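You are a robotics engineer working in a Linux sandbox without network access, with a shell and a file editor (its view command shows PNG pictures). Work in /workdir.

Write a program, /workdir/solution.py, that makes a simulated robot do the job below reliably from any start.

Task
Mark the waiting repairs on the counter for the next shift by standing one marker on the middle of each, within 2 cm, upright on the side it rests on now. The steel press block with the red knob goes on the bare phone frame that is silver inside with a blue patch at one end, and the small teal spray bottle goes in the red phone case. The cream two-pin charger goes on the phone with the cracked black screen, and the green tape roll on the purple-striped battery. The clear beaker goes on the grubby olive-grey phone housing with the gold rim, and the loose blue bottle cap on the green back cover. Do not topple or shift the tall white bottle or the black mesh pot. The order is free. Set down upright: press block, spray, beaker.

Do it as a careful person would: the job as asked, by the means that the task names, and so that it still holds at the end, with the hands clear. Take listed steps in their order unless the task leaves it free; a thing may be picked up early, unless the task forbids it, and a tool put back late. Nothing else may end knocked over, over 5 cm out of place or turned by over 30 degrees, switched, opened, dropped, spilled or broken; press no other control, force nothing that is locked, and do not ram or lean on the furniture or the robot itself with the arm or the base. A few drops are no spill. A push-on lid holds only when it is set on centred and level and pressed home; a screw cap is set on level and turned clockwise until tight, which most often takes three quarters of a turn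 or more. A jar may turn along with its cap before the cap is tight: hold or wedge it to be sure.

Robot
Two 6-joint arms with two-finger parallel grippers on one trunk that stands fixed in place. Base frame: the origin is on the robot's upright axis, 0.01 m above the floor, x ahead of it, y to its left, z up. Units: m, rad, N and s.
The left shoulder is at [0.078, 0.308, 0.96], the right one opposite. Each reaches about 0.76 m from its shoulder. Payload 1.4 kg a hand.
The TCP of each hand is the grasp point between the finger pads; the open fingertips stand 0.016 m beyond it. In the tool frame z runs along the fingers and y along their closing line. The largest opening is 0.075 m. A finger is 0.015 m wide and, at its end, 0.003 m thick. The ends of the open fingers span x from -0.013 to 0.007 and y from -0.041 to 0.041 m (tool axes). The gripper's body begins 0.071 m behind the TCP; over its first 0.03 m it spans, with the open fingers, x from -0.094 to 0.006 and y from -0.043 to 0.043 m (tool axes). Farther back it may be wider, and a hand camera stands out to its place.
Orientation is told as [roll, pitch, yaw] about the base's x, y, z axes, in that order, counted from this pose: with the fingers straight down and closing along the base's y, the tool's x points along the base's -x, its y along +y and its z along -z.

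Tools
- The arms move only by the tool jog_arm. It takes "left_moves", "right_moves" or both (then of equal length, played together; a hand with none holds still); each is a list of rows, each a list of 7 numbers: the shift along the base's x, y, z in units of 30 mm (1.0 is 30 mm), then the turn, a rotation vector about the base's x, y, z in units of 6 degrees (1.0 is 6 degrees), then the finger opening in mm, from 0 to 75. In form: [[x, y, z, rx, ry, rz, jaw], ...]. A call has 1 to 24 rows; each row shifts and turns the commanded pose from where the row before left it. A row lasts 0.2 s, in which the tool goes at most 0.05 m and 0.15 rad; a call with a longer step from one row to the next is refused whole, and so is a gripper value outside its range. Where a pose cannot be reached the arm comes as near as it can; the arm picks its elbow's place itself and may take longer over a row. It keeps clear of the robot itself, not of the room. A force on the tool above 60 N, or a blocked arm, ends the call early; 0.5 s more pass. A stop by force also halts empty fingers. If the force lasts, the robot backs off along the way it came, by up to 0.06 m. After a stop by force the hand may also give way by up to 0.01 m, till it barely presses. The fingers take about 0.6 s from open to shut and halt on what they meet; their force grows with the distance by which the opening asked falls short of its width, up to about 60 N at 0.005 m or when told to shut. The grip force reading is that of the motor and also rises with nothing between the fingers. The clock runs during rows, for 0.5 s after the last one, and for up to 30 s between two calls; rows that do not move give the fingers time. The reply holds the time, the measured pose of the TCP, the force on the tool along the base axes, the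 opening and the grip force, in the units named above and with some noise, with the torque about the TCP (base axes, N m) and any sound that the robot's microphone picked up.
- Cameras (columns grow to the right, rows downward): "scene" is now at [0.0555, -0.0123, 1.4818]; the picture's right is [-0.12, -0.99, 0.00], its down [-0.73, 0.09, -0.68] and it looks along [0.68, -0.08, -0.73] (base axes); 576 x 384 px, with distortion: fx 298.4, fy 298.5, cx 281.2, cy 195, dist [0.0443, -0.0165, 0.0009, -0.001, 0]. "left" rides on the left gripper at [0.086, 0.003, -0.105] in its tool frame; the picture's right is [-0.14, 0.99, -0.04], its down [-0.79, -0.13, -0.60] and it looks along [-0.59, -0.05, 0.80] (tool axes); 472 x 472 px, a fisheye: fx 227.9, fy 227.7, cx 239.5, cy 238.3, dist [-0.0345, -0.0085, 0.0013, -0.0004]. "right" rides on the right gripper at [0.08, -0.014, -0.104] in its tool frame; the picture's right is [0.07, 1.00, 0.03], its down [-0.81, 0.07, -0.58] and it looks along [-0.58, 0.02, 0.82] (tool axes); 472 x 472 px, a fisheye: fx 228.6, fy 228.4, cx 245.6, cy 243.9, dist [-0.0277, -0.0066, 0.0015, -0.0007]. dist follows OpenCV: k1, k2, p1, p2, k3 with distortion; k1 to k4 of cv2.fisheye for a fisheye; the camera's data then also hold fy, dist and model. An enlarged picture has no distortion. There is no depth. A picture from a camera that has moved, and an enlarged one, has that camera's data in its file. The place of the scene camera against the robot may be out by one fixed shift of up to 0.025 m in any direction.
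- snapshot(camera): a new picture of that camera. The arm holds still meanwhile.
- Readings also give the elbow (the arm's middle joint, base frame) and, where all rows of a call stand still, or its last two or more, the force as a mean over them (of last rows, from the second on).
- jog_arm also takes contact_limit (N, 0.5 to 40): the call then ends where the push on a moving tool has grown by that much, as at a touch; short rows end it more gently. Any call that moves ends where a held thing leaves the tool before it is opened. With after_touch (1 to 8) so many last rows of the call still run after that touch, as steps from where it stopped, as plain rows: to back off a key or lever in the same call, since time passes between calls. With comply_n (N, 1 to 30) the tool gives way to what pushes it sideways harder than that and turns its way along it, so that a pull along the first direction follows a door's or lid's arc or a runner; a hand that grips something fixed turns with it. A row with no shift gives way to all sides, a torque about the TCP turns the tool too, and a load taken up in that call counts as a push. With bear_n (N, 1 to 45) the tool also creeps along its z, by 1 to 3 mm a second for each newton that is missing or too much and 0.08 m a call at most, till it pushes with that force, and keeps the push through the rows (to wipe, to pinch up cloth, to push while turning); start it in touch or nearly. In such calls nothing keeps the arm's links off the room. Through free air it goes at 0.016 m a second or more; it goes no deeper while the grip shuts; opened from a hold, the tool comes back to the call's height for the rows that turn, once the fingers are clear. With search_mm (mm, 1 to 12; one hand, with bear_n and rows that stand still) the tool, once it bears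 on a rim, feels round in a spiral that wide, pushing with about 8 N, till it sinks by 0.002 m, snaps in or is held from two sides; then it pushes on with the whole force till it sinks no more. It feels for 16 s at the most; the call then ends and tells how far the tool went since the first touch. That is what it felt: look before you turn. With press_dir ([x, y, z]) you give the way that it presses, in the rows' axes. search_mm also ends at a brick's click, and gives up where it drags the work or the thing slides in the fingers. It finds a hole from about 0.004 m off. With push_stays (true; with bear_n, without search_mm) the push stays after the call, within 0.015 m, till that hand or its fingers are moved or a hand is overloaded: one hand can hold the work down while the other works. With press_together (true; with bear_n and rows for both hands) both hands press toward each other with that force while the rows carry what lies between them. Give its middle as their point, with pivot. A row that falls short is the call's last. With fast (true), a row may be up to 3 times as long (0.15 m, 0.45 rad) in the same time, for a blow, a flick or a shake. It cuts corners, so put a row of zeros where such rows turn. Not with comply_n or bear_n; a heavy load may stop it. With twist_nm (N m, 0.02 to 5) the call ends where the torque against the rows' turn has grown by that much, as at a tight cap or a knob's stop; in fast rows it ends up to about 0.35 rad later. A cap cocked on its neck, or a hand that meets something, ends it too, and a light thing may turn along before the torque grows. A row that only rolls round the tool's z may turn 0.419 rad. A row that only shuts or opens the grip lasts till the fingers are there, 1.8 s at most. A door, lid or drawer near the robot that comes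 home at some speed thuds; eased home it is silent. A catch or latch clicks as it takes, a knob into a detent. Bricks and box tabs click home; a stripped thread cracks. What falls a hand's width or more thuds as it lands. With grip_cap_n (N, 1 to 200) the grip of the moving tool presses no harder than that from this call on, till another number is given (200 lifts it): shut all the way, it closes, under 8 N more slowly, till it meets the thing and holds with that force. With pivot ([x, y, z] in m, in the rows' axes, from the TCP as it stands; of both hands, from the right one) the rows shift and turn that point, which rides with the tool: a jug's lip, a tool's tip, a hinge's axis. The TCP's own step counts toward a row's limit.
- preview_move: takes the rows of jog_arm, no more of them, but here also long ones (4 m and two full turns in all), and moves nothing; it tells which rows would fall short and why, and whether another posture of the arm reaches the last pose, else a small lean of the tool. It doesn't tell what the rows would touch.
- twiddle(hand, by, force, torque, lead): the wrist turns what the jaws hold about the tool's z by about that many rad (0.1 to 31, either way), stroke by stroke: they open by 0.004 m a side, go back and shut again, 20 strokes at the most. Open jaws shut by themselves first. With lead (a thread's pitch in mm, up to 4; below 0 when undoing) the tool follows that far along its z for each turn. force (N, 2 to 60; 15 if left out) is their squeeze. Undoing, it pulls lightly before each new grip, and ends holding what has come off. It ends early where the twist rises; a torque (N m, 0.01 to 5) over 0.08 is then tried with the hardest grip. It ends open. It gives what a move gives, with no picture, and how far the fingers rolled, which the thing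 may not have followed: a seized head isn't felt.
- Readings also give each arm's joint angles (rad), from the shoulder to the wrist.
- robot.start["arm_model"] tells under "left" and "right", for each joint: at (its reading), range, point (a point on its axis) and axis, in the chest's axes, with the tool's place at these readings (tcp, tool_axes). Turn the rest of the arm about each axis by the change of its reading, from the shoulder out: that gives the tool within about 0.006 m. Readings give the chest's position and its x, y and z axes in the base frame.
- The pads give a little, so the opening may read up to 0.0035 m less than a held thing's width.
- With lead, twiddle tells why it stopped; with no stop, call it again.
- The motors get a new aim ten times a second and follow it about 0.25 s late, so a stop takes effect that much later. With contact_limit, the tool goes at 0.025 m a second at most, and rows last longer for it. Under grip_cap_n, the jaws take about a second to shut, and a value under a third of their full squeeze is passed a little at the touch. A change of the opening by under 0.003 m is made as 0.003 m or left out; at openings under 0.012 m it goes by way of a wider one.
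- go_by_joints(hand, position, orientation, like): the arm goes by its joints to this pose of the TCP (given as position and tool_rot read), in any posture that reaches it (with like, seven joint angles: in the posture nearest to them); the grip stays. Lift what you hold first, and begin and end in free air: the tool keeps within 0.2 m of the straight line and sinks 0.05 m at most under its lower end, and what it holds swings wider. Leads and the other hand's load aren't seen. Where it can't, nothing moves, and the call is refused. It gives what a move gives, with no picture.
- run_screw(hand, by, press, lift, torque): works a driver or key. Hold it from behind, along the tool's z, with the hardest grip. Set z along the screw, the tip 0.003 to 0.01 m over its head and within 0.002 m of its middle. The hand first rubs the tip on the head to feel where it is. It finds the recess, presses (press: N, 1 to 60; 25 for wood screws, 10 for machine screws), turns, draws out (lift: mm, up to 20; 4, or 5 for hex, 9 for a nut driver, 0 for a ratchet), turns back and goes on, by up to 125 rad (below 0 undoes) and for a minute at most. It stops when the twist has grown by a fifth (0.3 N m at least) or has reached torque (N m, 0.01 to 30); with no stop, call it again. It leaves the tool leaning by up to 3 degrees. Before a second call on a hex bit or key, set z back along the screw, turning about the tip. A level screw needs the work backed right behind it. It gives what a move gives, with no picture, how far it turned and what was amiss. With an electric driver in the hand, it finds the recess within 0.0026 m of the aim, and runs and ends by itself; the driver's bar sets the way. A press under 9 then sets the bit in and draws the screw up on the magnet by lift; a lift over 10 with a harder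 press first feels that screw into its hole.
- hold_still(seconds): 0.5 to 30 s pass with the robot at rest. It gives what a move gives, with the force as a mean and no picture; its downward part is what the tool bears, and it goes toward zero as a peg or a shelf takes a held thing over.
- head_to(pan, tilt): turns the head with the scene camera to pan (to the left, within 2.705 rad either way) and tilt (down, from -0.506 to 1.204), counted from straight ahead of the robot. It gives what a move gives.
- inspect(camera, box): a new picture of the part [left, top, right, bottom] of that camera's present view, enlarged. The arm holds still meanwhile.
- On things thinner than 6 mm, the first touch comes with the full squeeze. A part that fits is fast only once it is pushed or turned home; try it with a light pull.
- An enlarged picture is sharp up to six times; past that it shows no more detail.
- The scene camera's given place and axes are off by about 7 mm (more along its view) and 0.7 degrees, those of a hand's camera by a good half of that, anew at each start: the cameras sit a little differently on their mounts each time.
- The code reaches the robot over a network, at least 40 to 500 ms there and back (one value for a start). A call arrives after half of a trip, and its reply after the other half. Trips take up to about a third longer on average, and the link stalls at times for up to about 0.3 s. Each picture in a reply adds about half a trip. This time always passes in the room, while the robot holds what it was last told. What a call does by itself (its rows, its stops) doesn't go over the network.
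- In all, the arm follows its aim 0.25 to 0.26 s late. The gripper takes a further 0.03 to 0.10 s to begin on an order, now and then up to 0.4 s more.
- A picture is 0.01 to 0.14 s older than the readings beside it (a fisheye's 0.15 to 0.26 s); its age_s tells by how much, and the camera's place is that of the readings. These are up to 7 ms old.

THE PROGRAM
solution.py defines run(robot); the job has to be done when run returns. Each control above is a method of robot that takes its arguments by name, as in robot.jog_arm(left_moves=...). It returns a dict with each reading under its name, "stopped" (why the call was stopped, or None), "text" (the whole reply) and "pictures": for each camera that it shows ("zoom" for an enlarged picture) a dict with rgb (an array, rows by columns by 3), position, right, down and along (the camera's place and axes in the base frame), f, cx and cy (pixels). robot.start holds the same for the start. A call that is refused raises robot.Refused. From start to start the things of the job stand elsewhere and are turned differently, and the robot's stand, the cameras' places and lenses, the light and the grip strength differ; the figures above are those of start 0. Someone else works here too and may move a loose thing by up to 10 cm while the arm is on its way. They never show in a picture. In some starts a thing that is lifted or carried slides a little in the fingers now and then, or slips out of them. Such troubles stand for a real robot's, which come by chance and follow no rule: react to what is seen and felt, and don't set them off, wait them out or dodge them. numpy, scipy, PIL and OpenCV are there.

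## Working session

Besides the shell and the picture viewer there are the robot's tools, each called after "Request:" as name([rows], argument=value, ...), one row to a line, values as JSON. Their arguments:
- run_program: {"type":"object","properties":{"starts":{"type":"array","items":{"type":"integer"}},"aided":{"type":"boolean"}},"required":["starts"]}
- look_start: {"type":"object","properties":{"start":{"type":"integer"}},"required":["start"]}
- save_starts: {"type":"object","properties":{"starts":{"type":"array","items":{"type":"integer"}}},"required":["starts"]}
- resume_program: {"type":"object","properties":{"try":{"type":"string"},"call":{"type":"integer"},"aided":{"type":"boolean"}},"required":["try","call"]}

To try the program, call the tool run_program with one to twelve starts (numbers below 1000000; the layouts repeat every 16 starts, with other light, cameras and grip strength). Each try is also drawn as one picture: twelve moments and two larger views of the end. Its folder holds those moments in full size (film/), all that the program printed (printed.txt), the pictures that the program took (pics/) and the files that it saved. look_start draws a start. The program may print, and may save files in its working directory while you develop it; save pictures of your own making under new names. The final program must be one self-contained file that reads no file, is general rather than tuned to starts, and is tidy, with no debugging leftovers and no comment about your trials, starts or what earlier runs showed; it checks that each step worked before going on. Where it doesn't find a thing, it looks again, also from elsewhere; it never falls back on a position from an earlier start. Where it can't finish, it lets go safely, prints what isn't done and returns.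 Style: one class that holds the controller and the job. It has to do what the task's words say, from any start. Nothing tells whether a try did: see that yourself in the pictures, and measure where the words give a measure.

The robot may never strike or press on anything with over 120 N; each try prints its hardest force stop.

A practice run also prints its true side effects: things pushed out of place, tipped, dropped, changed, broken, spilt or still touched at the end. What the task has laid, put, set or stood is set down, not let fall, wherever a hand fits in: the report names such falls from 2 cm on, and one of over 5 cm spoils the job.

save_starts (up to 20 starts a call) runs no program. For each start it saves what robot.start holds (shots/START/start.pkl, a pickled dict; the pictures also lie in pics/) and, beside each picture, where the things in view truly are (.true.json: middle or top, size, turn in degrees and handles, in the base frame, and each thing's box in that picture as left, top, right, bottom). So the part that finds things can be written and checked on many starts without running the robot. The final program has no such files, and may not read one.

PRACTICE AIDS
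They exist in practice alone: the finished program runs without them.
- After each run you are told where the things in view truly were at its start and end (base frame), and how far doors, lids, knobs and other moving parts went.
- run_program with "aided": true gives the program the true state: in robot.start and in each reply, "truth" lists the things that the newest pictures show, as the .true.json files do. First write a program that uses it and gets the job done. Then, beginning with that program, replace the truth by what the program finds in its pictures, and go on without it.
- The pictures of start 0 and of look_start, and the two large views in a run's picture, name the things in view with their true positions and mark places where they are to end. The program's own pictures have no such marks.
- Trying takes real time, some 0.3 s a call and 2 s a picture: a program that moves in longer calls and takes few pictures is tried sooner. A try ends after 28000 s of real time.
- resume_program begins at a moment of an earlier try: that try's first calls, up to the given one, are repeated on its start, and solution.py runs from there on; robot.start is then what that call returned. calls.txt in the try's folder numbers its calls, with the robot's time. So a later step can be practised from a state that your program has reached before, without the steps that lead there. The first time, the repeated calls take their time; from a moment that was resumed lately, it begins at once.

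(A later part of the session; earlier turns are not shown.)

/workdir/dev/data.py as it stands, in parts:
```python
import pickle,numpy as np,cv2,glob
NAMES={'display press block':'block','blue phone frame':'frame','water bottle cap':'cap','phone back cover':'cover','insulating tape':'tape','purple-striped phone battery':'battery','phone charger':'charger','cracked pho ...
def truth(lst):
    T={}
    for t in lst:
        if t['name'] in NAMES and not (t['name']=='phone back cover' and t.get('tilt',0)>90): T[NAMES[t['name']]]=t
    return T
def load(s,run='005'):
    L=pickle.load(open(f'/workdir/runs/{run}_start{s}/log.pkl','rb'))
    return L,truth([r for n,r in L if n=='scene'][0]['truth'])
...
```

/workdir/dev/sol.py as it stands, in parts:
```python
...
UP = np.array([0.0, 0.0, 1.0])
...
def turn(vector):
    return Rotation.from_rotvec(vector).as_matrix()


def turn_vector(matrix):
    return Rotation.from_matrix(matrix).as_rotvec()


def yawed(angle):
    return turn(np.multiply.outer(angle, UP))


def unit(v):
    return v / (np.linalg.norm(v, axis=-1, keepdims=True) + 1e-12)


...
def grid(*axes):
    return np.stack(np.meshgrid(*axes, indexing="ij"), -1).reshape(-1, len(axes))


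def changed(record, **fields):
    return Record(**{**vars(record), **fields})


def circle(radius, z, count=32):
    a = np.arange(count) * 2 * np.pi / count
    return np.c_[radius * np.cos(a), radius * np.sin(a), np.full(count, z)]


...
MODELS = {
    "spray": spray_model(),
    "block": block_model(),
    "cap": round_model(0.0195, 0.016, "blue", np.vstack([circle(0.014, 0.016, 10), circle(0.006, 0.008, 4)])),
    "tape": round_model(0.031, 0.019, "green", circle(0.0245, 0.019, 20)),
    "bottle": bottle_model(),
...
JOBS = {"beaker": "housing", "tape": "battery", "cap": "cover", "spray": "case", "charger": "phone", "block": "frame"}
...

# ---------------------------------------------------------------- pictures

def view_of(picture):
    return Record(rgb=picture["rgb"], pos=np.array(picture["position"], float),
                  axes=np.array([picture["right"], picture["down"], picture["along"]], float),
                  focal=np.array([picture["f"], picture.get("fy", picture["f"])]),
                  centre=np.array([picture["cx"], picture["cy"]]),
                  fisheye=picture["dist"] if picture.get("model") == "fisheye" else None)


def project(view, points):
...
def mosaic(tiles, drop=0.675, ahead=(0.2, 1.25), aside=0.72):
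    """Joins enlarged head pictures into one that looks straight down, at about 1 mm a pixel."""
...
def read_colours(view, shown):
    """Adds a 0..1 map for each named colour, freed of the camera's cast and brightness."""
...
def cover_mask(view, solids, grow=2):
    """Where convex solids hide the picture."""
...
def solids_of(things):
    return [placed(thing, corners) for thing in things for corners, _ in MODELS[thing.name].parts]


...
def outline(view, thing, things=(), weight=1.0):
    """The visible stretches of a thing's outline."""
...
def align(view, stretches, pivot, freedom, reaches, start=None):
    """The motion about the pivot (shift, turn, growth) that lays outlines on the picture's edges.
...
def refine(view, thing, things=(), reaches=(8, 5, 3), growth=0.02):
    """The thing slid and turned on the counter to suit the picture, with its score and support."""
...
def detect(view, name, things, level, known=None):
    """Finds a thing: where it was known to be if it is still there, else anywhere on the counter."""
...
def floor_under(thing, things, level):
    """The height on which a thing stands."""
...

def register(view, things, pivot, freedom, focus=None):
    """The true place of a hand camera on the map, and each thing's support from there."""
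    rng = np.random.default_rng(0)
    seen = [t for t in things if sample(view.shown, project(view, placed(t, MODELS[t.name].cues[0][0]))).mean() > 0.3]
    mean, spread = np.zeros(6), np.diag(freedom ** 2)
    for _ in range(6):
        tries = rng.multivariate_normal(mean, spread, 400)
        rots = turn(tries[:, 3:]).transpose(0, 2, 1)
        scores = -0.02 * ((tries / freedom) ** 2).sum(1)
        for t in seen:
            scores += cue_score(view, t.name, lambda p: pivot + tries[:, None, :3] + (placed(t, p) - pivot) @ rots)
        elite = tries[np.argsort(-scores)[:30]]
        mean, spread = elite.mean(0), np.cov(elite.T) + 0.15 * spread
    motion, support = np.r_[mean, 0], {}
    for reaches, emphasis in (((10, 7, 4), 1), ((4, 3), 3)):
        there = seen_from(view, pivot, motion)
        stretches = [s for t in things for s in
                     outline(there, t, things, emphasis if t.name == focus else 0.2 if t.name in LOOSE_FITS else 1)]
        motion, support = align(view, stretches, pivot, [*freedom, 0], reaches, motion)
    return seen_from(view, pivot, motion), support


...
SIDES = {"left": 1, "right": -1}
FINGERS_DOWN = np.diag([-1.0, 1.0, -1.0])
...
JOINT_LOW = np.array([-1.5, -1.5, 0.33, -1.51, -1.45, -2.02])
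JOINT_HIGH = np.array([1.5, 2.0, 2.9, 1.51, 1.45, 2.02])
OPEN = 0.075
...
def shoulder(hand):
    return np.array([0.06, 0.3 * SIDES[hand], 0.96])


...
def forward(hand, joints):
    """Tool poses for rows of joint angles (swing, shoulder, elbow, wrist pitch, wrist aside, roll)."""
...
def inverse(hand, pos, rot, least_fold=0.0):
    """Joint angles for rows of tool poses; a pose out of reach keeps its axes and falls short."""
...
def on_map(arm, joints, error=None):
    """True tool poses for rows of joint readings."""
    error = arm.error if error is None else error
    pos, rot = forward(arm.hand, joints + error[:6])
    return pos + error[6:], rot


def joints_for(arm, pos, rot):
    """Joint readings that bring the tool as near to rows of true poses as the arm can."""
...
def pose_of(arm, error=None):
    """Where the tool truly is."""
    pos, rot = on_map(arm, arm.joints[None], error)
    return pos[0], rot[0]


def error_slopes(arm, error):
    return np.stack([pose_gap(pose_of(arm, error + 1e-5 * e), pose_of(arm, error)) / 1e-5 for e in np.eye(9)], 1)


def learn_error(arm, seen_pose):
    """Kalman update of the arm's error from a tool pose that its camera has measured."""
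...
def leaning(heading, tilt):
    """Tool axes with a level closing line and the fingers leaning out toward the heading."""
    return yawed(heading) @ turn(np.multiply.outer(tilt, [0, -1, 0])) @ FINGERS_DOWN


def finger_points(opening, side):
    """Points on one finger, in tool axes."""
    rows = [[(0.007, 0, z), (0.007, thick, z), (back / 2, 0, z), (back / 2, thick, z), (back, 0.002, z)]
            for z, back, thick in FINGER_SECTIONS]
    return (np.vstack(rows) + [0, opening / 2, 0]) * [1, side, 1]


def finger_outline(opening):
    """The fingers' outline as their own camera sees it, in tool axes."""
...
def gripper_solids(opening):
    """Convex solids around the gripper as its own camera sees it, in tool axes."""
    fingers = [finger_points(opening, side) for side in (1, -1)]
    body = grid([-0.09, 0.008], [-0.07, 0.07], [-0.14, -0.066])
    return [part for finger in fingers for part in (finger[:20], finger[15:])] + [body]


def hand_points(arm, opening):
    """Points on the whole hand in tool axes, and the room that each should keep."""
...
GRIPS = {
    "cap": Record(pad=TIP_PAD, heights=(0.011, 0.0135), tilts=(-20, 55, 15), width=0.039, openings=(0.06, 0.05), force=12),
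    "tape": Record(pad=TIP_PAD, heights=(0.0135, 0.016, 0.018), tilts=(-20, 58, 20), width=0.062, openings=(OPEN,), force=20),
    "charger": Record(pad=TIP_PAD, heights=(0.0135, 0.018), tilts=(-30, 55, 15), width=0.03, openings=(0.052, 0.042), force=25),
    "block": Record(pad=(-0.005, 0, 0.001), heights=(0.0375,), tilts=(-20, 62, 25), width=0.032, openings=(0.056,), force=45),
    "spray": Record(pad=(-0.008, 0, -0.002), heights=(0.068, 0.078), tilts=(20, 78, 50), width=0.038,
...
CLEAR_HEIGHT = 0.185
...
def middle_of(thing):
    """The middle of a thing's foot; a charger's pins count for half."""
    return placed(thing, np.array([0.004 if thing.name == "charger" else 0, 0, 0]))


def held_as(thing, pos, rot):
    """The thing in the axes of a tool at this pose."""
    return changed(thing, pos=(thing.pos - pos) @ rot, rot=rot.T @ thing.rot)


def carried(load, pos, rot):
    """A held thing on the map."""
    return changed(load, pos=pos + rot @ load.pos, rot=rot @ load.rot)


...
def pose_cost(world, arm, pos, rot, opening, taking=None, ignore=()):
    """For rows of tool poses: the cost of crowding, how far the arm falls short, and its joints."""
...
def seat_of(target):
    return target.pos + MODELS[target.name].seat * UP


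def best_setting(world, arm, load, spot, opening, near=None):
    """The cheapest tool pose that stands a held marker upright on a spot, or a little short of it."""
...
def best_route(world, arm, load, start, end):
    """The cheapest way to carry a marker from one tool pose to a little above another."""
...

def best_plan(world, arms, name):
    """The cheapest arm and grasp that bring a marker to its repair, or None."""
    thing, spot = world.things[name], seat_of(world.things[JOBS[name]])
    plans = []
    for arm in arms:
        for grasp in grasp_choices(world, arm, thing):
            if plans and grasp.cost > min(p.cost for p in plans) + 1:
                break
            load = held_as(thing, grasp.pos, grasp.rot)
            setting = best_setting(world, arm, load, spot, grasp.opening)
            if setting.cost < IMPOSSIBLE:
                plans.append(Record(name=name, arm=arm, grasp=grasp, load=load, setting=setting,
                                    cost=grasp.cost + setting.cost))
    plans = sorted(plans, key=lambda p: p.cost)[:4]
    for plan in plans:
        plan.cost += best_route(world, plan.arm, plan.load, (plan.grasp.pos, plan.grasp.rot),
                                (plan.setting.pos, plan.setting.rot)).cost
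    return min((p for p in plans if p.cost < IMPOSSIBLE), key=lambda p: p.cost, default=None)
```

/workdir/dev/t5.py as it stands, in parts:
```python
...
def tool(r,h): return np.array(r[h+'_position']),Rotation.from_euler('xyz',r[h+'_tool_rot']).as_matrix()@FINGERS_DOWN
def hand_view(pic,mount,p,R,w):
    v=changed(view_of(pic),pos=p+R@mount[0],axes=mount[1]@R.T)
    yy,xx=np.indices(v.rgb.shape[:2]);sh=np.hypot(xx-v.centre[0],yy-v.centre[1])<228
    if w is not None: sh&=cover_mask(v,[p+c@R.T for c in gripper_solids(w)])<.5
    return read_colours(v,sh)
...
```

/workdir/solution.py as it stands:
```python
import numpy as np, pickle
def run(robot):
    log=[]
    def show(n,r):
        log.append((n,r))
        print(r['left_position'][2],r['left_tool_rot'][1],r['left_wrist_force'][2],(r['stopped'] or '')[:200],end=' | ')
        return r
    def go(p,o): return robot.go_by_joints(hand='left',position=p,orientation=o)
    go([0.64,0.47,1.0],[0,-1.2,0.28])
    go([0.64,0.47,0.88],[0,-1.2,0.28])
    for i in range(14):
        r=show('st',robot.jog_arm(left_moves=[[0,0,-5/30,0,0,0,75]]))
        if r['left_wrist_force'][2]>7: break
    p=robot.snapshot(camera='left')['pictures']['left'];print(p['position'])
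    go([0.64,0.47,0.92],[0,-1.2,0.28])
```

View /workdir/dev/v.png

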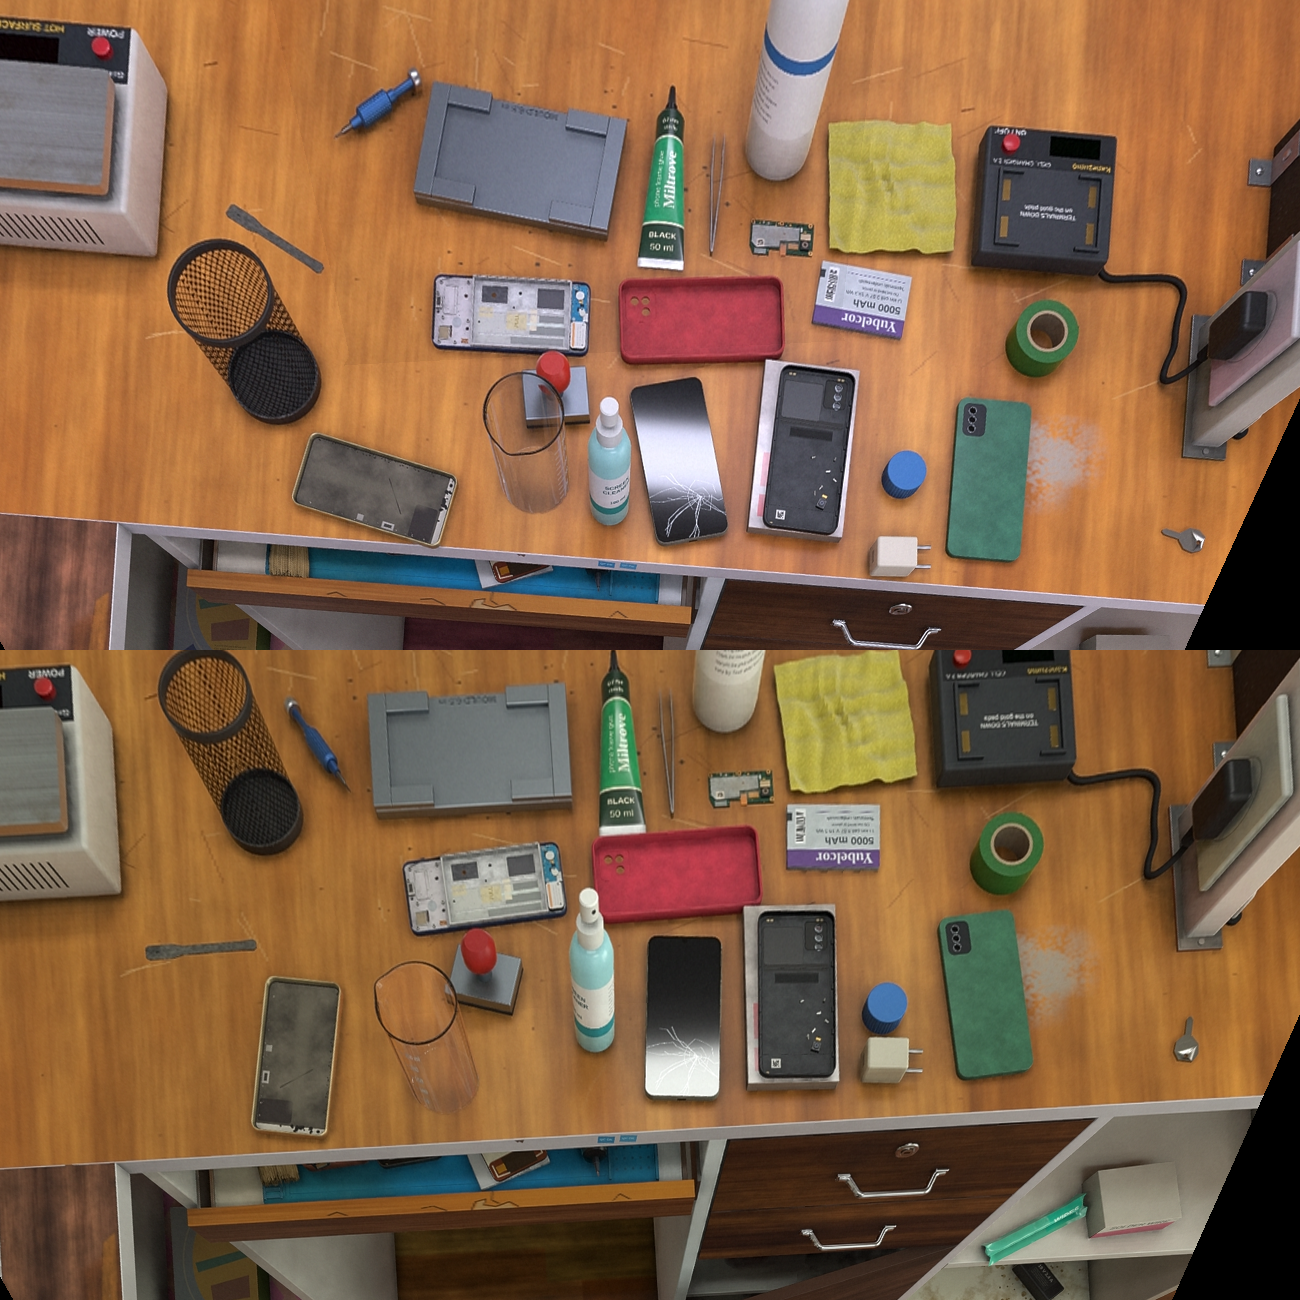

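```bash
cd /workdir && df -h /workdir | tail -1; ls runs/005_start0 runs/005_start0/pics | head -50; du -sh runs; cat runs/005_start0/pics/*left.json | head -c 900; python - <<'E'
import pickle
s=pickle.load(open('/workdir/shots/0/start.pkl','rb'))
for k in range(16):
    s=pickle.load(open(f'/workdir/shots/{k}/start.pkl','rb'));print(k,s['left_position'],s['left_tool_rot'],s['right_position'],s['head pan, tilt'])
E
```

```text
/dev/vda        252G  1.7G   80G   3% /
runs/005_start0:
calls.txt
film
film.png
log.pkl
pics
printed.txt
solution.py

runs/005_start0/pics:
000_left.json
000_left.png
000_right.json
000_right.png
000_scene.json
000_scene.png
002_left.json
002_left.png
004_left.json
004_left.png
009_right.json
009_right.png
012_right.json
012_right.png
017_scene.json
017_scene.png
018_zoom.json
018_zoom.png
019_zoom.json
019_zoom.png
020_zoom.json
020_zoom.png
021_zoom.json
021_zoom.png
022_zoom.json
022_zoom.png
023_zoom.json
023_zoom.png
028_right.json
028_right.png
032_right.json
032_right.png
036_right.json
036_right.png
043_left.json
043_left.png
314M	runs
{"position": [0.2021, 0.4242, 1.1057], "right": [0.1393, 0.9892, 0.0467], "down": [0.7954, -0.1399, 0.5897], "along": [0.5898, -0.045, -0.8063], "f": 227.9, "cx": 239.5, "cy": 238.3, "fy": 227.7, "dist": [-0.0345, -0.0085, 0.0013, -0.0004], "model": "fisheye", "age_s": 0.245}{"position": [0.2474, 0.3348, 1.0526], "right": [0.0265, 0.989, 0.1457], "down": [-0.1672, -0.1393, 0.9761], "along": [0.9856, -0.0502, 0.1616], "f": 227.9, "cx": 239.5, "cy": 238.3, "fy": 227.7, "dist": [-0.0345, -0.0085, 0.0013, -0.0004], "model": "fisheye", "age_s": 0.226}{"position": [0.247, 0.3334, 1.0515], "right": [0.0287, 0.9888, 0.1462], "down": [-0.1713, -0.1392, 0.9753], "along": [0.9848, -0.053, 0.1654], "f": 227.9, "cx": 239.5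, "cy": 238.3, "fy": 227.7, "dist": [-0.0345, -0.0085, 0.0013, -0.0004], "model": "fisheye", "age_s": 0.226}{"position": [0.3796, 0.1397, 1.0387], "right": [0.5679, 0.8207, 0.0621],0 [0.2875, 0.4226, 0.9996] [0.01, 0.007, 0.001] [0.3154, -0.2362, 1.0017] [-0.12, 0.822]
1 [0.2799, 0.4388, 1.0091] [0.01, -0.002, 0.003] [0.3, -0.1563, 1.0144] [0.136, 0.73]
2 [0.2649, 0.4567, 1.0142] [0.014, 0.002, 0.005] [0.2977, -0.1474, 1.0163] [0.059, 0.745]
3 [0.278, 0.4411, 1.0187] [0.012, 0.0, 0.004] [0.2802, -0.1828, 1.0208] [0.187, 1.105]
4 [0.2514, 0.4717, 1.0088] [0.012, 0.002, 0.002] [0.3014, -0.1398, 1.0105] [0.389, 0.902]
5 [0.2697, 0.4523, 1.0105] [0.012, 0.0, 0.004] [0.2558, -0.0969, 1.0131] [-0.033, 0.771]
6 [0.2706, 0.4513, 1.0099] [0.012, 0.0, 0.0] [0.2947, -0.1542, 1.0135] [-0.061, 0.78]
7 [0.2435, 0.4849, 1.0101] [0.014, 0.004, 0.004] [0.2668, -0.0531, 1.0117] [0.419, 0.845]
8 [0.2685, 0.4533, 1.0064] [0.012, 0.001, 0.003] [0.3037, -0.1344, 1.0094] [-0.112, 0.894]
9 [0.2807, 0.4362, 1.0156] [0.012, 0.0, 0.002] [0.2933, -0.1573, 1.0182] [0.007, 0.726]
10 [0.2555, 0.4749, 1.0105] [0.017, -0.004, 0.002] [0.2606, -0.0813, 1.0111] [0.208, 1.047]
11 [0.2848, 0.4303, 1.0084] [0.01, 0.0, 0.001] [0.2874, -0.1667, 1.032] [-0.094, 0.86]
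12 [0.2667, 0.4593, 1.0054] [0.014, 0.0, 0.002] [0.3041, -0.1356, 1.0066] [0.093, 1.002]
13 [0.2743, 0.4474, 1.013] [0.012, -0.002, 0.004] [0.2982, -0.1578, 1.0191] [0.066, 0.955]
14 [0.2814, 0.4368, 1.0119] [0.013, 0.0, 0.004] [0.3203, -0.2287, 1.016] [-0.108, 1.023]
15 [0.2594, 0.4679, 0.9996] [0.012, 0.002, 0.006] [0.2621, -0.0775, 1.002] [0.22, 0.939]
```

```bash
cd /workdir && cat >> src/50_plan.py <<'E'


def way_up(world, arm, pos, rot, opening, name):
    """Tool places, a centimetre apart, on the freest way from a marker up to where the hand travels."""
    lowest = (hand_points(arm, opening)[0] @ rot.T)[:, 2].min()
    rises = np.arange(0, world.level + CLEAR_HEIGHT - pos[2] - lowest, 0.01)
    back = unit(np.cross(UP, rot[:, 1]))
    ways = []
    for slope in (0, 0.3, 0.6, 1.0):
        way = pos + np.outer(rises, UP) + np.outer(slope * np.maximum(rises - 0.035, 0), back)
        cost, short, _ = pose_cost(world, arm, way, np.tile(rot, (len(way), 1, 1)), opening, name,
                                   ("beaker",) if name == "beaker" else ())
        ways.append((cost.mean() + 30 * short.mean() + 0.4 * slope, way))
    return min(ways, key=lambda pair: pair[0])[1]
E
cat >> src/40_arm.py <<'E'


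def read_pose(reply, hand):
    rot = Rotation.from_euler("xyz", reply[f"{hand}_tool_rot"]).as_matrix() @ FINGERS_DOWN
    return np.array(reply[f"{hand}_position"]), rot


def drawn_in(swing):
    """Joint angles with the hand high and near its shoulder."""
    joints = inverse("left", shoulder("left") + [[0.264, 0, 0.05]], FINGERS_DOWN[None])[0]
    return np.r_[swing, joints[1:]]


def steps_along(hand, path, pace):
    """Shifts and turns of the tool, none above the pace, that follow a line through joint angles."""
    def steps(marks):
        pos, rot = forward(hand, np.stack([np.interp(marks, np.arange(len(path)), c) for c in path.T], 1))
        return np.diff(pos, axis=0), turn_vector(rot[1:] @ rot[:-1].transpose(0, 2, 1))

    marks = np.linspace(0, len(path) - 1, 20 * len(path))
    rows = np.max([np.linalg.norm(step, axis=1) / most for step, most in zip(steps(marks), pace)], 0)
    clock = np.r_[0, np.cumsum(rows + 1e-9)]
    return steps(np.interp(np.linspace(0, clock[-1], int(clock[-1]) + 2), clock, marks))
E
cat > src/60_job.py <<'E'


# ---------------------------------------------------------------- the controller and the job

TRAVEL, CARRY, CREEP = (0.035, 0.12), (0.016, 0.08), (0.008, 0.05)
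FIRST_DOUBT = np.array([0.02, 0.03, 0.03, 0.04, 0.04, 0.04, 0.012, 0.012, 0.012])
TOLERANCE = 0.015
MOST_TRIES = 5


class RepairMarker:
    def __init__(self, robot):
        self.robot = robot
        self.world = Record(things={}, level=0.8)
        self.arms = []
        for hand in SIDES:
            pos, rot = read_pose(robot.start, hand)
            camera = view_of(robot.start["pictures"][hand])
            self.arms.append(Record(hand=hand, lens=(camera.pos - pos) @ rot, lens_axes=camera.axes @ rot, jaw=OPEN,
                                    error=np.zeros(9), doubt=np.diag(FIRST_DOUBT ** 2), learnt_at=None, load=None))
        self.note(robot.start)

    # ------------------------------------------------------------ moving

    def note(self, reply):
        for arm in self.arms:
            pos, rot = read_pose(reply, arm.hand)
            arm.joints = inverse(arm.hand, pos[None], rot[None])[0]
            arm.width = reply[f"{arm.hand}_gripper_width"]

    def swing_to(self, arm, joints):
        """Goes through free air by the robot's own joint motion."""
        pos, rot = forward(arm.hand, joints[None])
        orientation = Rotation.from_matrix(rot[0] @ FINGERS_DOWN).as_euler("xyz")
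        self.note(self.robot.go_by_joints(hand=arm.hand, position=pos[0].tolist(), orientation=orientation.tolist()))
        arm.aim = joints

    def follow(self, arm, path, pace, rest=2, **options):
        """Leads the arm's aim through rows of joint angles, then rests for some rows."""
        path = np.vstack([arm.aim, path])
        shifts, turns = steps_along(arm.hand, path, pace)
        rows = np.vstack([np.c_[shifts / 0.03, np.degrees(turns) / 6], np.zeros((rest, 6))])
        rows = np.c_[rows, np.full(len(rows), 1000 * arm.jaw)]
        for first in range(0, len(rows), 24):
            reply = self.robot.jog_arm(**{f"{arm.hand}_moves": rows[first:first + 24].tolist()}, **options)
            self.note(reply)
            if reply["stopped"]:
                arm.aim = arm.joints
                raise RuntimeError(f"the {arm.hand} arm was stopped: {reply['stopped']}")
        arm.aim = path[-1]

    def move(self, arm, places, rot, pace):
        """Moves the tool through true places on the map."""
        places = np.reshape(places, (-1, 3))
        self.follow(arm, joints_for(arm, places, np.broadcast_to(rot, (len(places), 3, 3))), pace)

    def settle(self, arm, pos, rot, within=0.0012):
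        """Aims beyond a true pose until friction and sag no longer keep the tool from it."""
        goal = joints_for(arm, pos[None], rot[None])
        for _ in range(5):
            if np.linalg.norm(on_map(arm, goal)[0] - pose_of(arm)[0]) < within:
                break
            aim = goal + np.clip(arm.aim - arm.joints, -0.05, 0.05)
            self.follow(arm, np.clip(aim, JOINT_LOW - 0.02, JOINT_HIGH + 0.02), CREEP)
        return np.linalg.norm(pos - pose_of(arm)[0])

    def set_jaw(self, arm, opening, **options):
        arm.jaw = opening
        self.follow(arm, arm.aim, CREEP, **options)

    def draw_in(self, arm):
        self.follow(arm, drawn_in(arm.aim[0]), TRAVEL, rest=0)

    def park(self, arm):
        self.swing_to(arm, drawn_in(1.14 * SIDES[arm.hand]))

    # ------------------------------------------------------------ looking

    def hand_view(self, arm, hidden):
        """A hand camera's picture in tool axes, without the parts that the hidden solids cover."""
        picture = self.robot.snapshot(camera=arm.hand)["pictures"][arm.hand]
        view = changed(view_of(picture), pos=arm.lens, axes=arm.lens_axes)
        rows, columns = np.indices(view.rgb.shape[:2])
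        inside = np.hypot(columns - view.centre[0], rows - view.centre[1]) < 228
        return read_colours(view, inside & (cover_mask(view, hidden) < 0.5))

    def find_fingers(self, arm):
        """Holds the hand up against the wall to measure where its camera sits behind the fingers."""
        pos = np.array([[0.38, 0.33 * SIDES[arm.hand], 1.08]])
        self.swing_to(arm, inverse(arm.hand, pos, leaning([0], [1.1]))[0])
        self.set_jaw(arm, OPEN)
        motion, support = align(self.hand_view(arm, []), finger_outline(arm.width), np.zeros(3),
                                [0.004] * 3 + [0] * 4, (14, 10, 6, 4, 3, 3))
        if support["fingers"] > 0.5:
            arm.lens = arm.lens - motion[:3]

    def head_view(self):
        scene = view_of(self.robot.start["pictures"]["scene"])
        tiles = []
        for corner in grid((-0.87, -0.3, 0.27), (-0.42, -0.04)):
            box = np.clip(scene.centre + scene.focal * [corner, corner + (0.6, 0.4)], 0, scene.rgb.shape[1::-1])
            reply = self.robot.inspect(camera="scene", box=box.round().astype(int).ravel().tolist())
            tiles.append(view_of(reply["pictures"]["zoom"]))
        return mosaic(tiles)

    def survey(self):
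        """Maps the counter with the head camera. The first map takes its scale from the phones."""
        world, view = self.world, self.head_view()
        first = not world.things
        for name in MODELS:
            thing = detect(view, name, world.things.values(), world.level, world.things.get(name))
            if thing:
                world.things[name] = thing
            else:
                world.things.pop(name, None)
        if first:
            scale = np.median([t.scale for t in world.things.values() if t.name in JOBS.values() and t.name != "housing"])
            world.level = view.pos[2] + (world.level - view.pos[2]) / scale
            for thing in world.things.values():
                thing.pos, thing.scale = view.pos + (thing.pos - view.pos) / scale, thing.scale / scale

    def look(self, arm, name):
        """Learns from the hand camera where the arm truly is, and checks on one thing."""
        world = self.world
        if arm.learnt_at is not None:
            strayed = min(1.0, np.linalg.norm(arm.joints - arm.learnt_at))
            arm.doubt = arm.doubt + np.diag(np.repeat([0.004 + 0.02 * strayed, 0.0007 + 0.003 * strayed], (6, 3)) ** 2)
        view = self.hand_view(arm, gripper_solids(arm.width))
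        if arm.load:
            self.check_load(arm, view)
            view.shown = view.shown * (1 - cover_mask(view, solids_of([arm.load]), 4))
        pos, rot = pose_of(arm)
        view = changed(view, pos=pos + rot @ arm.lens, axes=arm.lens_axes @ rot.T)
        things = [t for t in world.things.values() if not (arm.load and t.name == arm.load.name)]
        slopes = error_slopes(arm, arm.error)
        view, support = register(view, things, pos, np.sqrt(np.diag(slopes @ arm.doubt @ slopes.T)), name)
        if sum(share > 0.55 for share in support.values()) < 2:
            raise RuntimeError("the hand camera's picture does not fit the map")
        rot = view.axes.T @ arm.lens_axes
        learn_error(arm, (view.pos - rot @ arm.lens, rot))
        arm.learnt_at = arm.joints
        if name in support:
            thing = refine(view, world.things[name], things, growth=0)
            if thing.support < 0.4:
                raise RuntimeError(f"the {name} is not where it was")

    def check_load(self, arm, view):
        """Follows a marker that has slid in the fingers."""
        load, pad = arm.load, np.array(GRIPS[arm.load.name].pad)
        motion, support = align(view, outline(view, load), pad, [0.004, 0.001, 0.004, 0.02, 0.08, 0.02, 0], (14, 9, 5, 3))
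        if support.get(load.name, 0) > 0.5:
            arm.load = carried(changed(load, pos=load.pos - pad), pad + motion[:3], turn(motion[3:6]))

    # ------------------------------------------------------------ the job

    def miss(self, name):
        """How far a marker stands from the middle of its repair."""
        things = self.world.things
        if name not in things or JOBS[name] not in things:
            return np.inf
        return np.linalg.norm((middle_of(things[name]) - things[JOBS[name]].pos)[:2])

    def plan_again(self, arm, name):
        plan = best_plan(self.world, [arm], name)
        if plan is None:
            raise RuntimeError(f"the {arm.hand} hand cannot bring the {name} to its place")
        return plan.grasp, way_up(self.world, arm, plan.grasp.pos, plan.grasp.rot, plan.grasp.opening, name)

    def pick(self, arm, name):
        world, grip = self.world, GRIPS[name]
        toward = world.things[name].pos - shoulder(arm.hand)
        self.swing_to(arm, drawn_in(np.arctan2(toward[1], toward[0])))
        self.set_jaw(arm, OPEN)
        self.look(arm, name)
        grasp, way = self.plan_again(arm, name)
        self.move(arm, way[-1], grasp.rot, TRAVEL)
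        self.look(arm, name)
        grasp, way = self.plan_again(arm, name)
        top = max(solid[:, 2].max() for solid in solids_of([world.things[name]]))
        tips = way[:, 2] + (finger_points(0, 1)[:20] @ grasp.rot.T)[:, 2].min()
        above = min(np.searchsorted(tips, top + 0.018), len(way) - 1)
        arm.jaw = grasp.opening
        self.move(arm, way[above:][::-1], grasp.rot, CARRY)
        self.look(arm, name)
        self.settle(arm, way[above - 1], grasp.rot, 0.002)
        self.move(arm, way[:above - 1][::-1], grasp.rot, CREEP)
        self.look(arm, name)
        if self.settle(arm, grasp.pos, grasp.rot) > 0.006:
            raise RuntimeError(f"the fingers did not get round the {name}")
        self.set_jaw(arm, 0, rest=3, grip_cap_n=grip.force)
        load = held_as(world.things[name], *pose_of(arm))
        load.pos[1] = held_as(world.things[name], grasp.pos, grasp.rot).pos[1]
        arm.load = load
        return grasp.opening

    def touch_down(self, arm, pos, rot):
        """Lowers the load in small steps until the arm stops following."""
        pos = pos + 0.006 * UP
        self.move(arm, pos, rot, CREEP)
        self.settle(arm, pos, rot, 0.002)
        start = pose_of(arm)[0][2]
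        lead = arm.aim - joints_for(arm, pos[None], rot[None])
        for depth in np.arange(0.003, 0.036, 0.003):
            self.follow(arm, lead + joints_for(arm, pos[None] - depth * UP, rot[None]), CREEP, rest=1)
            sunk = start - pose_of(arm)[0][2]
            if depth - sunk > 0.007:
                self.follow(arm, lead + joints_for(arm, pos[None] - (sunk - 0.002) * UP, rot[None]), CREEP, rest=1)
                return
        raise RuntimeError("nothing was felt under the marker")

    def place(self, arm, name, opening):
        world, target = self.world, JOBS[name]
        setting = best_setting(world, arm, arm.load, seat_of(world.things[target]), opening)
        route = best_route(world, arm, arm.load, pose_of(arm), (setting.pos, setting.rot))
        self.move(arm, route.pos[0], route.rot[0], CREEP)
        self.look(arm, target)
        self.move(arm, route.pos, route.rot, CARRY)
        self.look(arm, target)
        setting = best_setting(world, arm, arm.load, seat_of(world.things[target]), opening, pose_of(arm)[1])
        self.move(arm, setting.pos + 0.018 * UP, setting.rot, CREEP)
        self.touch_down(arm, setting.pos, setting.rot)

    def withdraw(self, arm, name, opening):
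        """Lets go, rises clear of the things and parks."""
        if arm.load:
            thing = carried(arm.load, *pose_of(arm))
            thing.rot = yawed(np.arctan2(thing.rot[1, 0], thing.rot[0, 0]))
            thing.pos[2] = floor_under(thing, self.world.things.values(), self.world.level)
            self.world.things[name], arm.load = thing, None
        if arm.jaw == 0:
            self.set_jaw(arm, opening)
        pos, rot = pose_of(arm)
        way = way_up(self.world, arm, pos, rot, arm.jaw, name)
        if len(way):
            self.move(arm, way, rot, CARRY)
        self.draw_in(arm)
        self.park(arm)

    def work(self):
        for arm in self.arms:
            self.find_fingers(arm)
            self.park(arm)
        self.robot.head_to(pan=0.05, tilt=0.92)
        self.survey()
        for name in JOBS:
            plan = best_plan(self.world, self.arms, name) if np.isfinite(self.miss(name)) else None
            if plan is None:
                print("no plan", name)
                continue
            opening = GRIPS[name].openings[0]
            try:
                opening = self.pick(plan.arm, name)
                self.place(plan.arm, name, opening)
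            except RuntimeError as trouble:
                print(name, trouble)
            self.withdraw(plan.arm, name, opening)
            self.survey()
        print({name: round(1000 * float(self.miss(name)), 1) for name in JOBS})


def run(robot):
    RepairMarker(robot).work()
E
cat > dev/hooks.py <<'E'


# ======================= DEV HOOKS =======================
import pickle as _pk, time as _tm, traceback as _tb, os as _os
np.set_printoptions(precision=1, suppress=True, linewidth=250)
_D = Record(calls=[], log=None, n=0, truth={}, me=None, out='.', depth=0)
_NAMES={'display press block':'block','blue phone frame':'frame','water bottle cap':'cap','phone back cover':'cover','insulating tape':'tape','purple-striped phone battery':'battery','phone charger':'charger','cracked phone':'phone','screen cleaner spray':'spray','phone case':'case','lab beaker':'beaker','old phone housing':'housing','distilled water bottle':'bottle','pen pot':'pot','flat display box':'box'}
def _L(*a):
    print(f'[{len(_D.calls)}]', *a, file=_D.log); _D.log.flush()
def _draw(view, things, tag, crop=None):
    im = (view.rgb * (0.55 + 0.45 * view.shown[..., None])).astype(np.uint8)
    things = list(things)
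    for t in things:
        for s in outline(view, t, things):
            for u, v in project(view, s.points):
                cv2.circle(im, (int(round(u)), int(round(v))), 0, (0, 255, 255), -1)
    im = im[350:1000, 100:1400] if view.fisheye is None else im[::-1, ::-1]
    cv2.imwrite(f'{_D.out}/o{len(_D.calls):03d}_{tag}.png', im[..., ::-1])
class _Tap:
    def __init__(s, robot): s._r = robot; s.start = robot.start; s.Refused = robot.Refused
    def __getattr__(s, name):
        def call(**kw):
            try: r = getattr(s._r, name)(**kw)
            except s.Refused as e:
                _D.calls.append(1); _pk.dump((name, kw, str(e)), _D.rec); _L('REFUSED', name, e); raise
            _D.calls.append(1); _pk.dump((name, kw, dict(r)), _D.rec); _D.rec.flush()
            if 't' in r: _D.last = r
            for t in r.get('truth') or []:
                if t['name'] in _NAMES and 'yaw' in t and not (t['name'] == 'phone back cover' and t.get('tilt', 0) > 90): _D.truth[_NAMES[t['name']]] = t
            if r.get('stopped'): _L('STOPPED', r['stopped'])
            extra = [l for l in r.get('text', '').split('\n') if l and not l.startswith(('t:', 'left_', 'right_', 'chest', 'head'))]
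            if extra and name in ('jog_arm', 'go_by_joints'): _L('   TEXT', ' | '.join(extra)[:300])
            return r
        return call
def _st(arm):
    p, R = pose_of(arm); w = _D.me.world
    lag = forward(arm.hand, np.reshape(arm.aim, (1, 6)))[0][0] - forward(arm.hand, arm.joints[None])[0][0]
    s = f"{arm.hand[0]} at{(p - w.level * UP) * 1e3} lag{lag * 1e3} w{arm.width * 1e3:.1f} g{_D.last[arm.hand + '_grip_force']} F{np.array(_D.last[arm.hand + '_wrist_force'])} el{arm.joints[2]:.2f}"
    if arm.load:
        t = carried(arm.load, p, R); s += f" foot{(t.pos[2] - w.level) * 1e3:.1f} tilt{np.degrees(np.arccos(min(1, t.rot[2, 2]))):.1f}"
    return s
def _wrap(obj, name, after=None, before=None):
    space = obj if isinstance(obj, dict) else None
    f = space[name] if space else getattr(obj, name)
    def g(*a, **k):
        if before: before(*a, **k)
        r = f(*a, **k)
        if after: after(r, *a, **k)
        return r
    if space: space[name] = g
    else: setattr(obj, name, g)
def _a_register(r, view, things, pivot, freedom, focus=None, *a, **k):
    v, sup = r; R = v.axes.T @ view.axes
    _L('  reg', focus, 'd', (v.pos + R @ (pivot - view.pos) - pivot) * 1e3, np.degrees(turn_vector(R)), 'sd', freedom[:3] * 1e3, ' '.join(f'{k[:3]}{x * 100:.0f}' for k, x in sorted(sup.items())))
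    _draw(v, things, 'reg_' + str(focus))
def _a_refine(r, view, thing, *a, **k):
    if view.fisheye is not None: _L('  refine', thing.name, (r.pos - thing.pos) * 1e3, f'sup{r.support:.2f} sc{r.score:.2f}')
def _a_align(r, view, stretches, *a, **k):
    me = _D.me
    if stretches and any(view.pos is arm.lens for arm in me.arms):
        _L('  inhand', r[0][:3] * 1e3, np.degrees(r[0][3:6]), r[1])
def _a_load(r, me, arm, view):
    _draw(view, [arm.load], 'load'); t = _D.truth.get(arm.load.name)
    _L('  load', _st(arm), '' if t is None else f"TRUE foot {(t['foot_top_z'][0] - _D.truth['case']['foot_top_z'][0]) * 1e3:.0f} tilt {t.get('tilt')}")
def _a_head(r, *a, **k): _D.head = r
def _a_survey(r, me, *a, **k):
    T = me.world.things
    _L('SURVEY', f'cpu{_tm.process_time():.0f} level {me.world.level:.4f}', 'missing', [n for n in MODELS if n not in T], ' '.join(f"{n[:3]}{getattr(t, 'score', 0) * 100:.0f}/{getattr(t, 'support', 0) * 100:.0f}" for n, t in T.items()))
    _L('   miss', ' '.join(f'{n[:3]}{me.miss(n) * 1e3:.0f}' for n in JOBS), 'TRUE' if _D.truth else '', ' '.join(f"{n[:3]}{np.hypot(*np.subtract(_D.truth[n]['centre'], _D.truth[j]['centre'])[:2]) * 1e3:.0f}" for n, j in JOBS.items() if n in _D.truth and j in _D.truth))
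    _draw(_D.head, T.values(), 'survey')
def _a_plan(p, world, arms, name, *a, **k):
    hd = lambda R: np.degrees(np.arctan2(-R[0, 1], R[1, 1]))
    _L(' plan', name, None if p is None else f"{p.arm.hand} tilt{np.degrees(np.arcsin(-p.grasp.rot[2, 0])):.0f} h{hd(p.grasp.rot):.0f}>{hd(p.setting.rot):.0f} at{(p.grasp.pos - world.level * UP) * 1e3} open{p.grasp.opening} cost {p.grasp.cost:.1f},{p.setting.cost:.1f},{p.cost:.1f} err{np.degrees(p.arm.error[:6])}{p.arm.error[6:] * 1e3}")
_G = globals()
_wrap(_G, 'register', _a_register); _wrap(_G, 'refine', _a_refine); _wrap(_G, 'align', _a_align); _wrap(_G, 'best_plan', _a_plan)
_wrap(RepairMarker, 'follow', lambda r, me, arm, *a, **k: _L('    ', _st(arm)))
_wrap(RepairMarker, 'check_load', _a_load); _wrap(RepairMarker, 'head_view', _a_head); _wrap(RepairMarker, 'survey', _a_survey)
_wrap(RepairMarker, 'note', None, lambda me, *a: setattr(_D, 'me', me))
for _n in [n for n in vars(RepairMarker) if n not in ('__init__', 'note', 'follow', 'move', 'miss', 'hand_view', 'head_view', 'check_load', 'survey', 'look', 'swing_to', 'plan_again', 'park', 'draw_in') and callable(vars(RepairMarker)[n])]:
    _wrap(RepairMarker, _n, None, lambda me, *a, _n=_n, **k: _L(_n.upper() if _n in ('pick', 'place', 'withdraw') else '  ' + _n, *[x for x in a if isinstance(x, (str, float, int))]))
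_run = run
_print = print
def print(*a, **k):
    if 'file' not in k: _L('PRINT', *a)
    _print(*a, **k)
def run(robot, out='.'):
    _D.out = out; _D.log = open(out + '/log.txt', 'w'); _D.rec = open(out + '/rec.pkl' if out == '.' else _os.devnull, 'wb'); _D.calls.clear(); _D.last = robot.start
    _pk.dump(dict(robot.start), _D.rec)
    try: _run(_Tap(robot))
    except Exception:
        _L(_tb.format_exc()); raise
E
cat > dev/mk.sh <<'E'
#!/bin/sh
# mk.sh [d]: writes solution.py (with dev hooks if d)
cd /workdir && cat src/[0-9]*.py > dev/sol.py && cat dev/sol.py dev/hooks.py > dev/sold.py
if [ "$1" = d ]; then cp dev/sold.py solution.py; else cp dev/sol.py solution.py; fi
python -c "import ast;ast.parse(open('/workdir/solution.py').read())"
E
sh dev/mk.sh d && python -c "import solution"
```

```text
(no output)
```

Request:
run_program(starts=[0], aided=true)

```text
start 0: the program ran to its end; ended at 489 s after 251 calls; force stops 0; side effects: none; picture: runs/008_start0/film.png
truly, at the start (base frame, m): display press block middle [0.553, 0.067, 0.815], turned -86.0 degrees; blue phone frame middle [0.637, 0.111, 0.794], turned -3.0 degrees; water bottle cap middle [0.474, -0.28, 0.798], turned -132.0 degrees; phone back cover middle [0.47, -0.368, 0.793], turned -95.0 degrees; insulating tape middle [0.607, -0.419, 0.8], turned 8.0 degrees; purple-striped phone battery middle [0.652, -0.242, 0.793], turned -10.0 degrees; phone charger middle [0.389, -0.275, 0.802], turned -91.0 degrees; cracked phone middle [0.489, -0.055, 0.795], turned -80.0 degrees; screen cleaner spray middle [0.446, 0.016, 0.852], turned 116.0 degrees; phone case middle [0.63, -0.079, 0.795], turned 1.0 degrees; lab beaker middle [0.473, 0.09, 0.838], turned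 -23.0 degrees; old phone housing middle [0.462, 0.248, 0.794], turned -17.0 degrees; distilled water bottle middle [0.803, -0.157, 0.878], turned -151.0 degrees; pen pot middle [0.574, 0.345, 0.842], turned 15.0 degrees; phone back cover middle [0.494, -0.183, 0.805], turned 82.0 degrees; flat display box middle [0.498, -0.179, 0.796], turned -97.0 degrees
truly, at the end (base frame, m): display press block middle [0.635, 0.114, 0.821], turned -73.0 degrees; blue phone frame middle [0.637, 0.111, 0.794], turned -3.0 degrees; water bottle cap middle [0.471, -0.368, 0.804], turned -144.0 degrees; phone back cover middle [0.47, -0.368, 0.793], turned -95.0 degrees; insulating tape middle [0.653, -0.241, 0.805], turned 24.0 degrees; purple-striped phone battery middle [0.653, -0.241, 0.793], turned -10.0 degrees; phone charger middle [0.485, -0.057, 0.811], turned -126.0 degrees; cracked phone middle [0.489, -0.054, 0.795], turned -80.0 degrees; screen cleaner spray middle [0.636, -0.078, 0.853], turned 99.0 degrees; phone case middle [0.63, -0.079, 0.795], turned 1.0 degrees; lab beaker middle [0.459, 0.245, 0.841], turned 26.0 degrees; old phone housing middle [0.462, 0.249, 0.794], turned -18.0 degrees; distilled water bottle middle [0.803, -0.157, 0.878], turned -151.0 degrees; pen pot middle [0.574, 0.345, 0.842], turned 15.0 degrees; display flex cable middle [0.25, 0.674, 0.791], turned -95.0 degrees; bubble wrap sheet middle [0.325, 0.699, 0.791], its own corners [[0.23, 0.772, 0.791], [0.22, 0.643, 0.791], [0.419, 0.626, 0.791], [0.43, 0.756, 0.791]], 100% lying open
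truly, parts that move: drawer lock turns from 0 (shut) to 90 (open) degrees: -0 at the start, -0 to -0 on the way, -0 at the end; spray button slides from 0 (shut) to 5 (open) mm: -0 at the start, -0 to -0 on the way, -0 at the end; top drawer slides from 0 (shut) to 320 (open) mm: 0 at the start, 0 to 0 on the way, 0 at the end; pull-out work tray slides from 0 (shut) to 318 (open) mm: 0 at the start, 0 to 0 on the way, 0 at the end
{'beaker': 6.5, 'tape': 0.3, 'cap': 0.4, 'spray': 4.5, 'charger': inf, 'block': inf}
```

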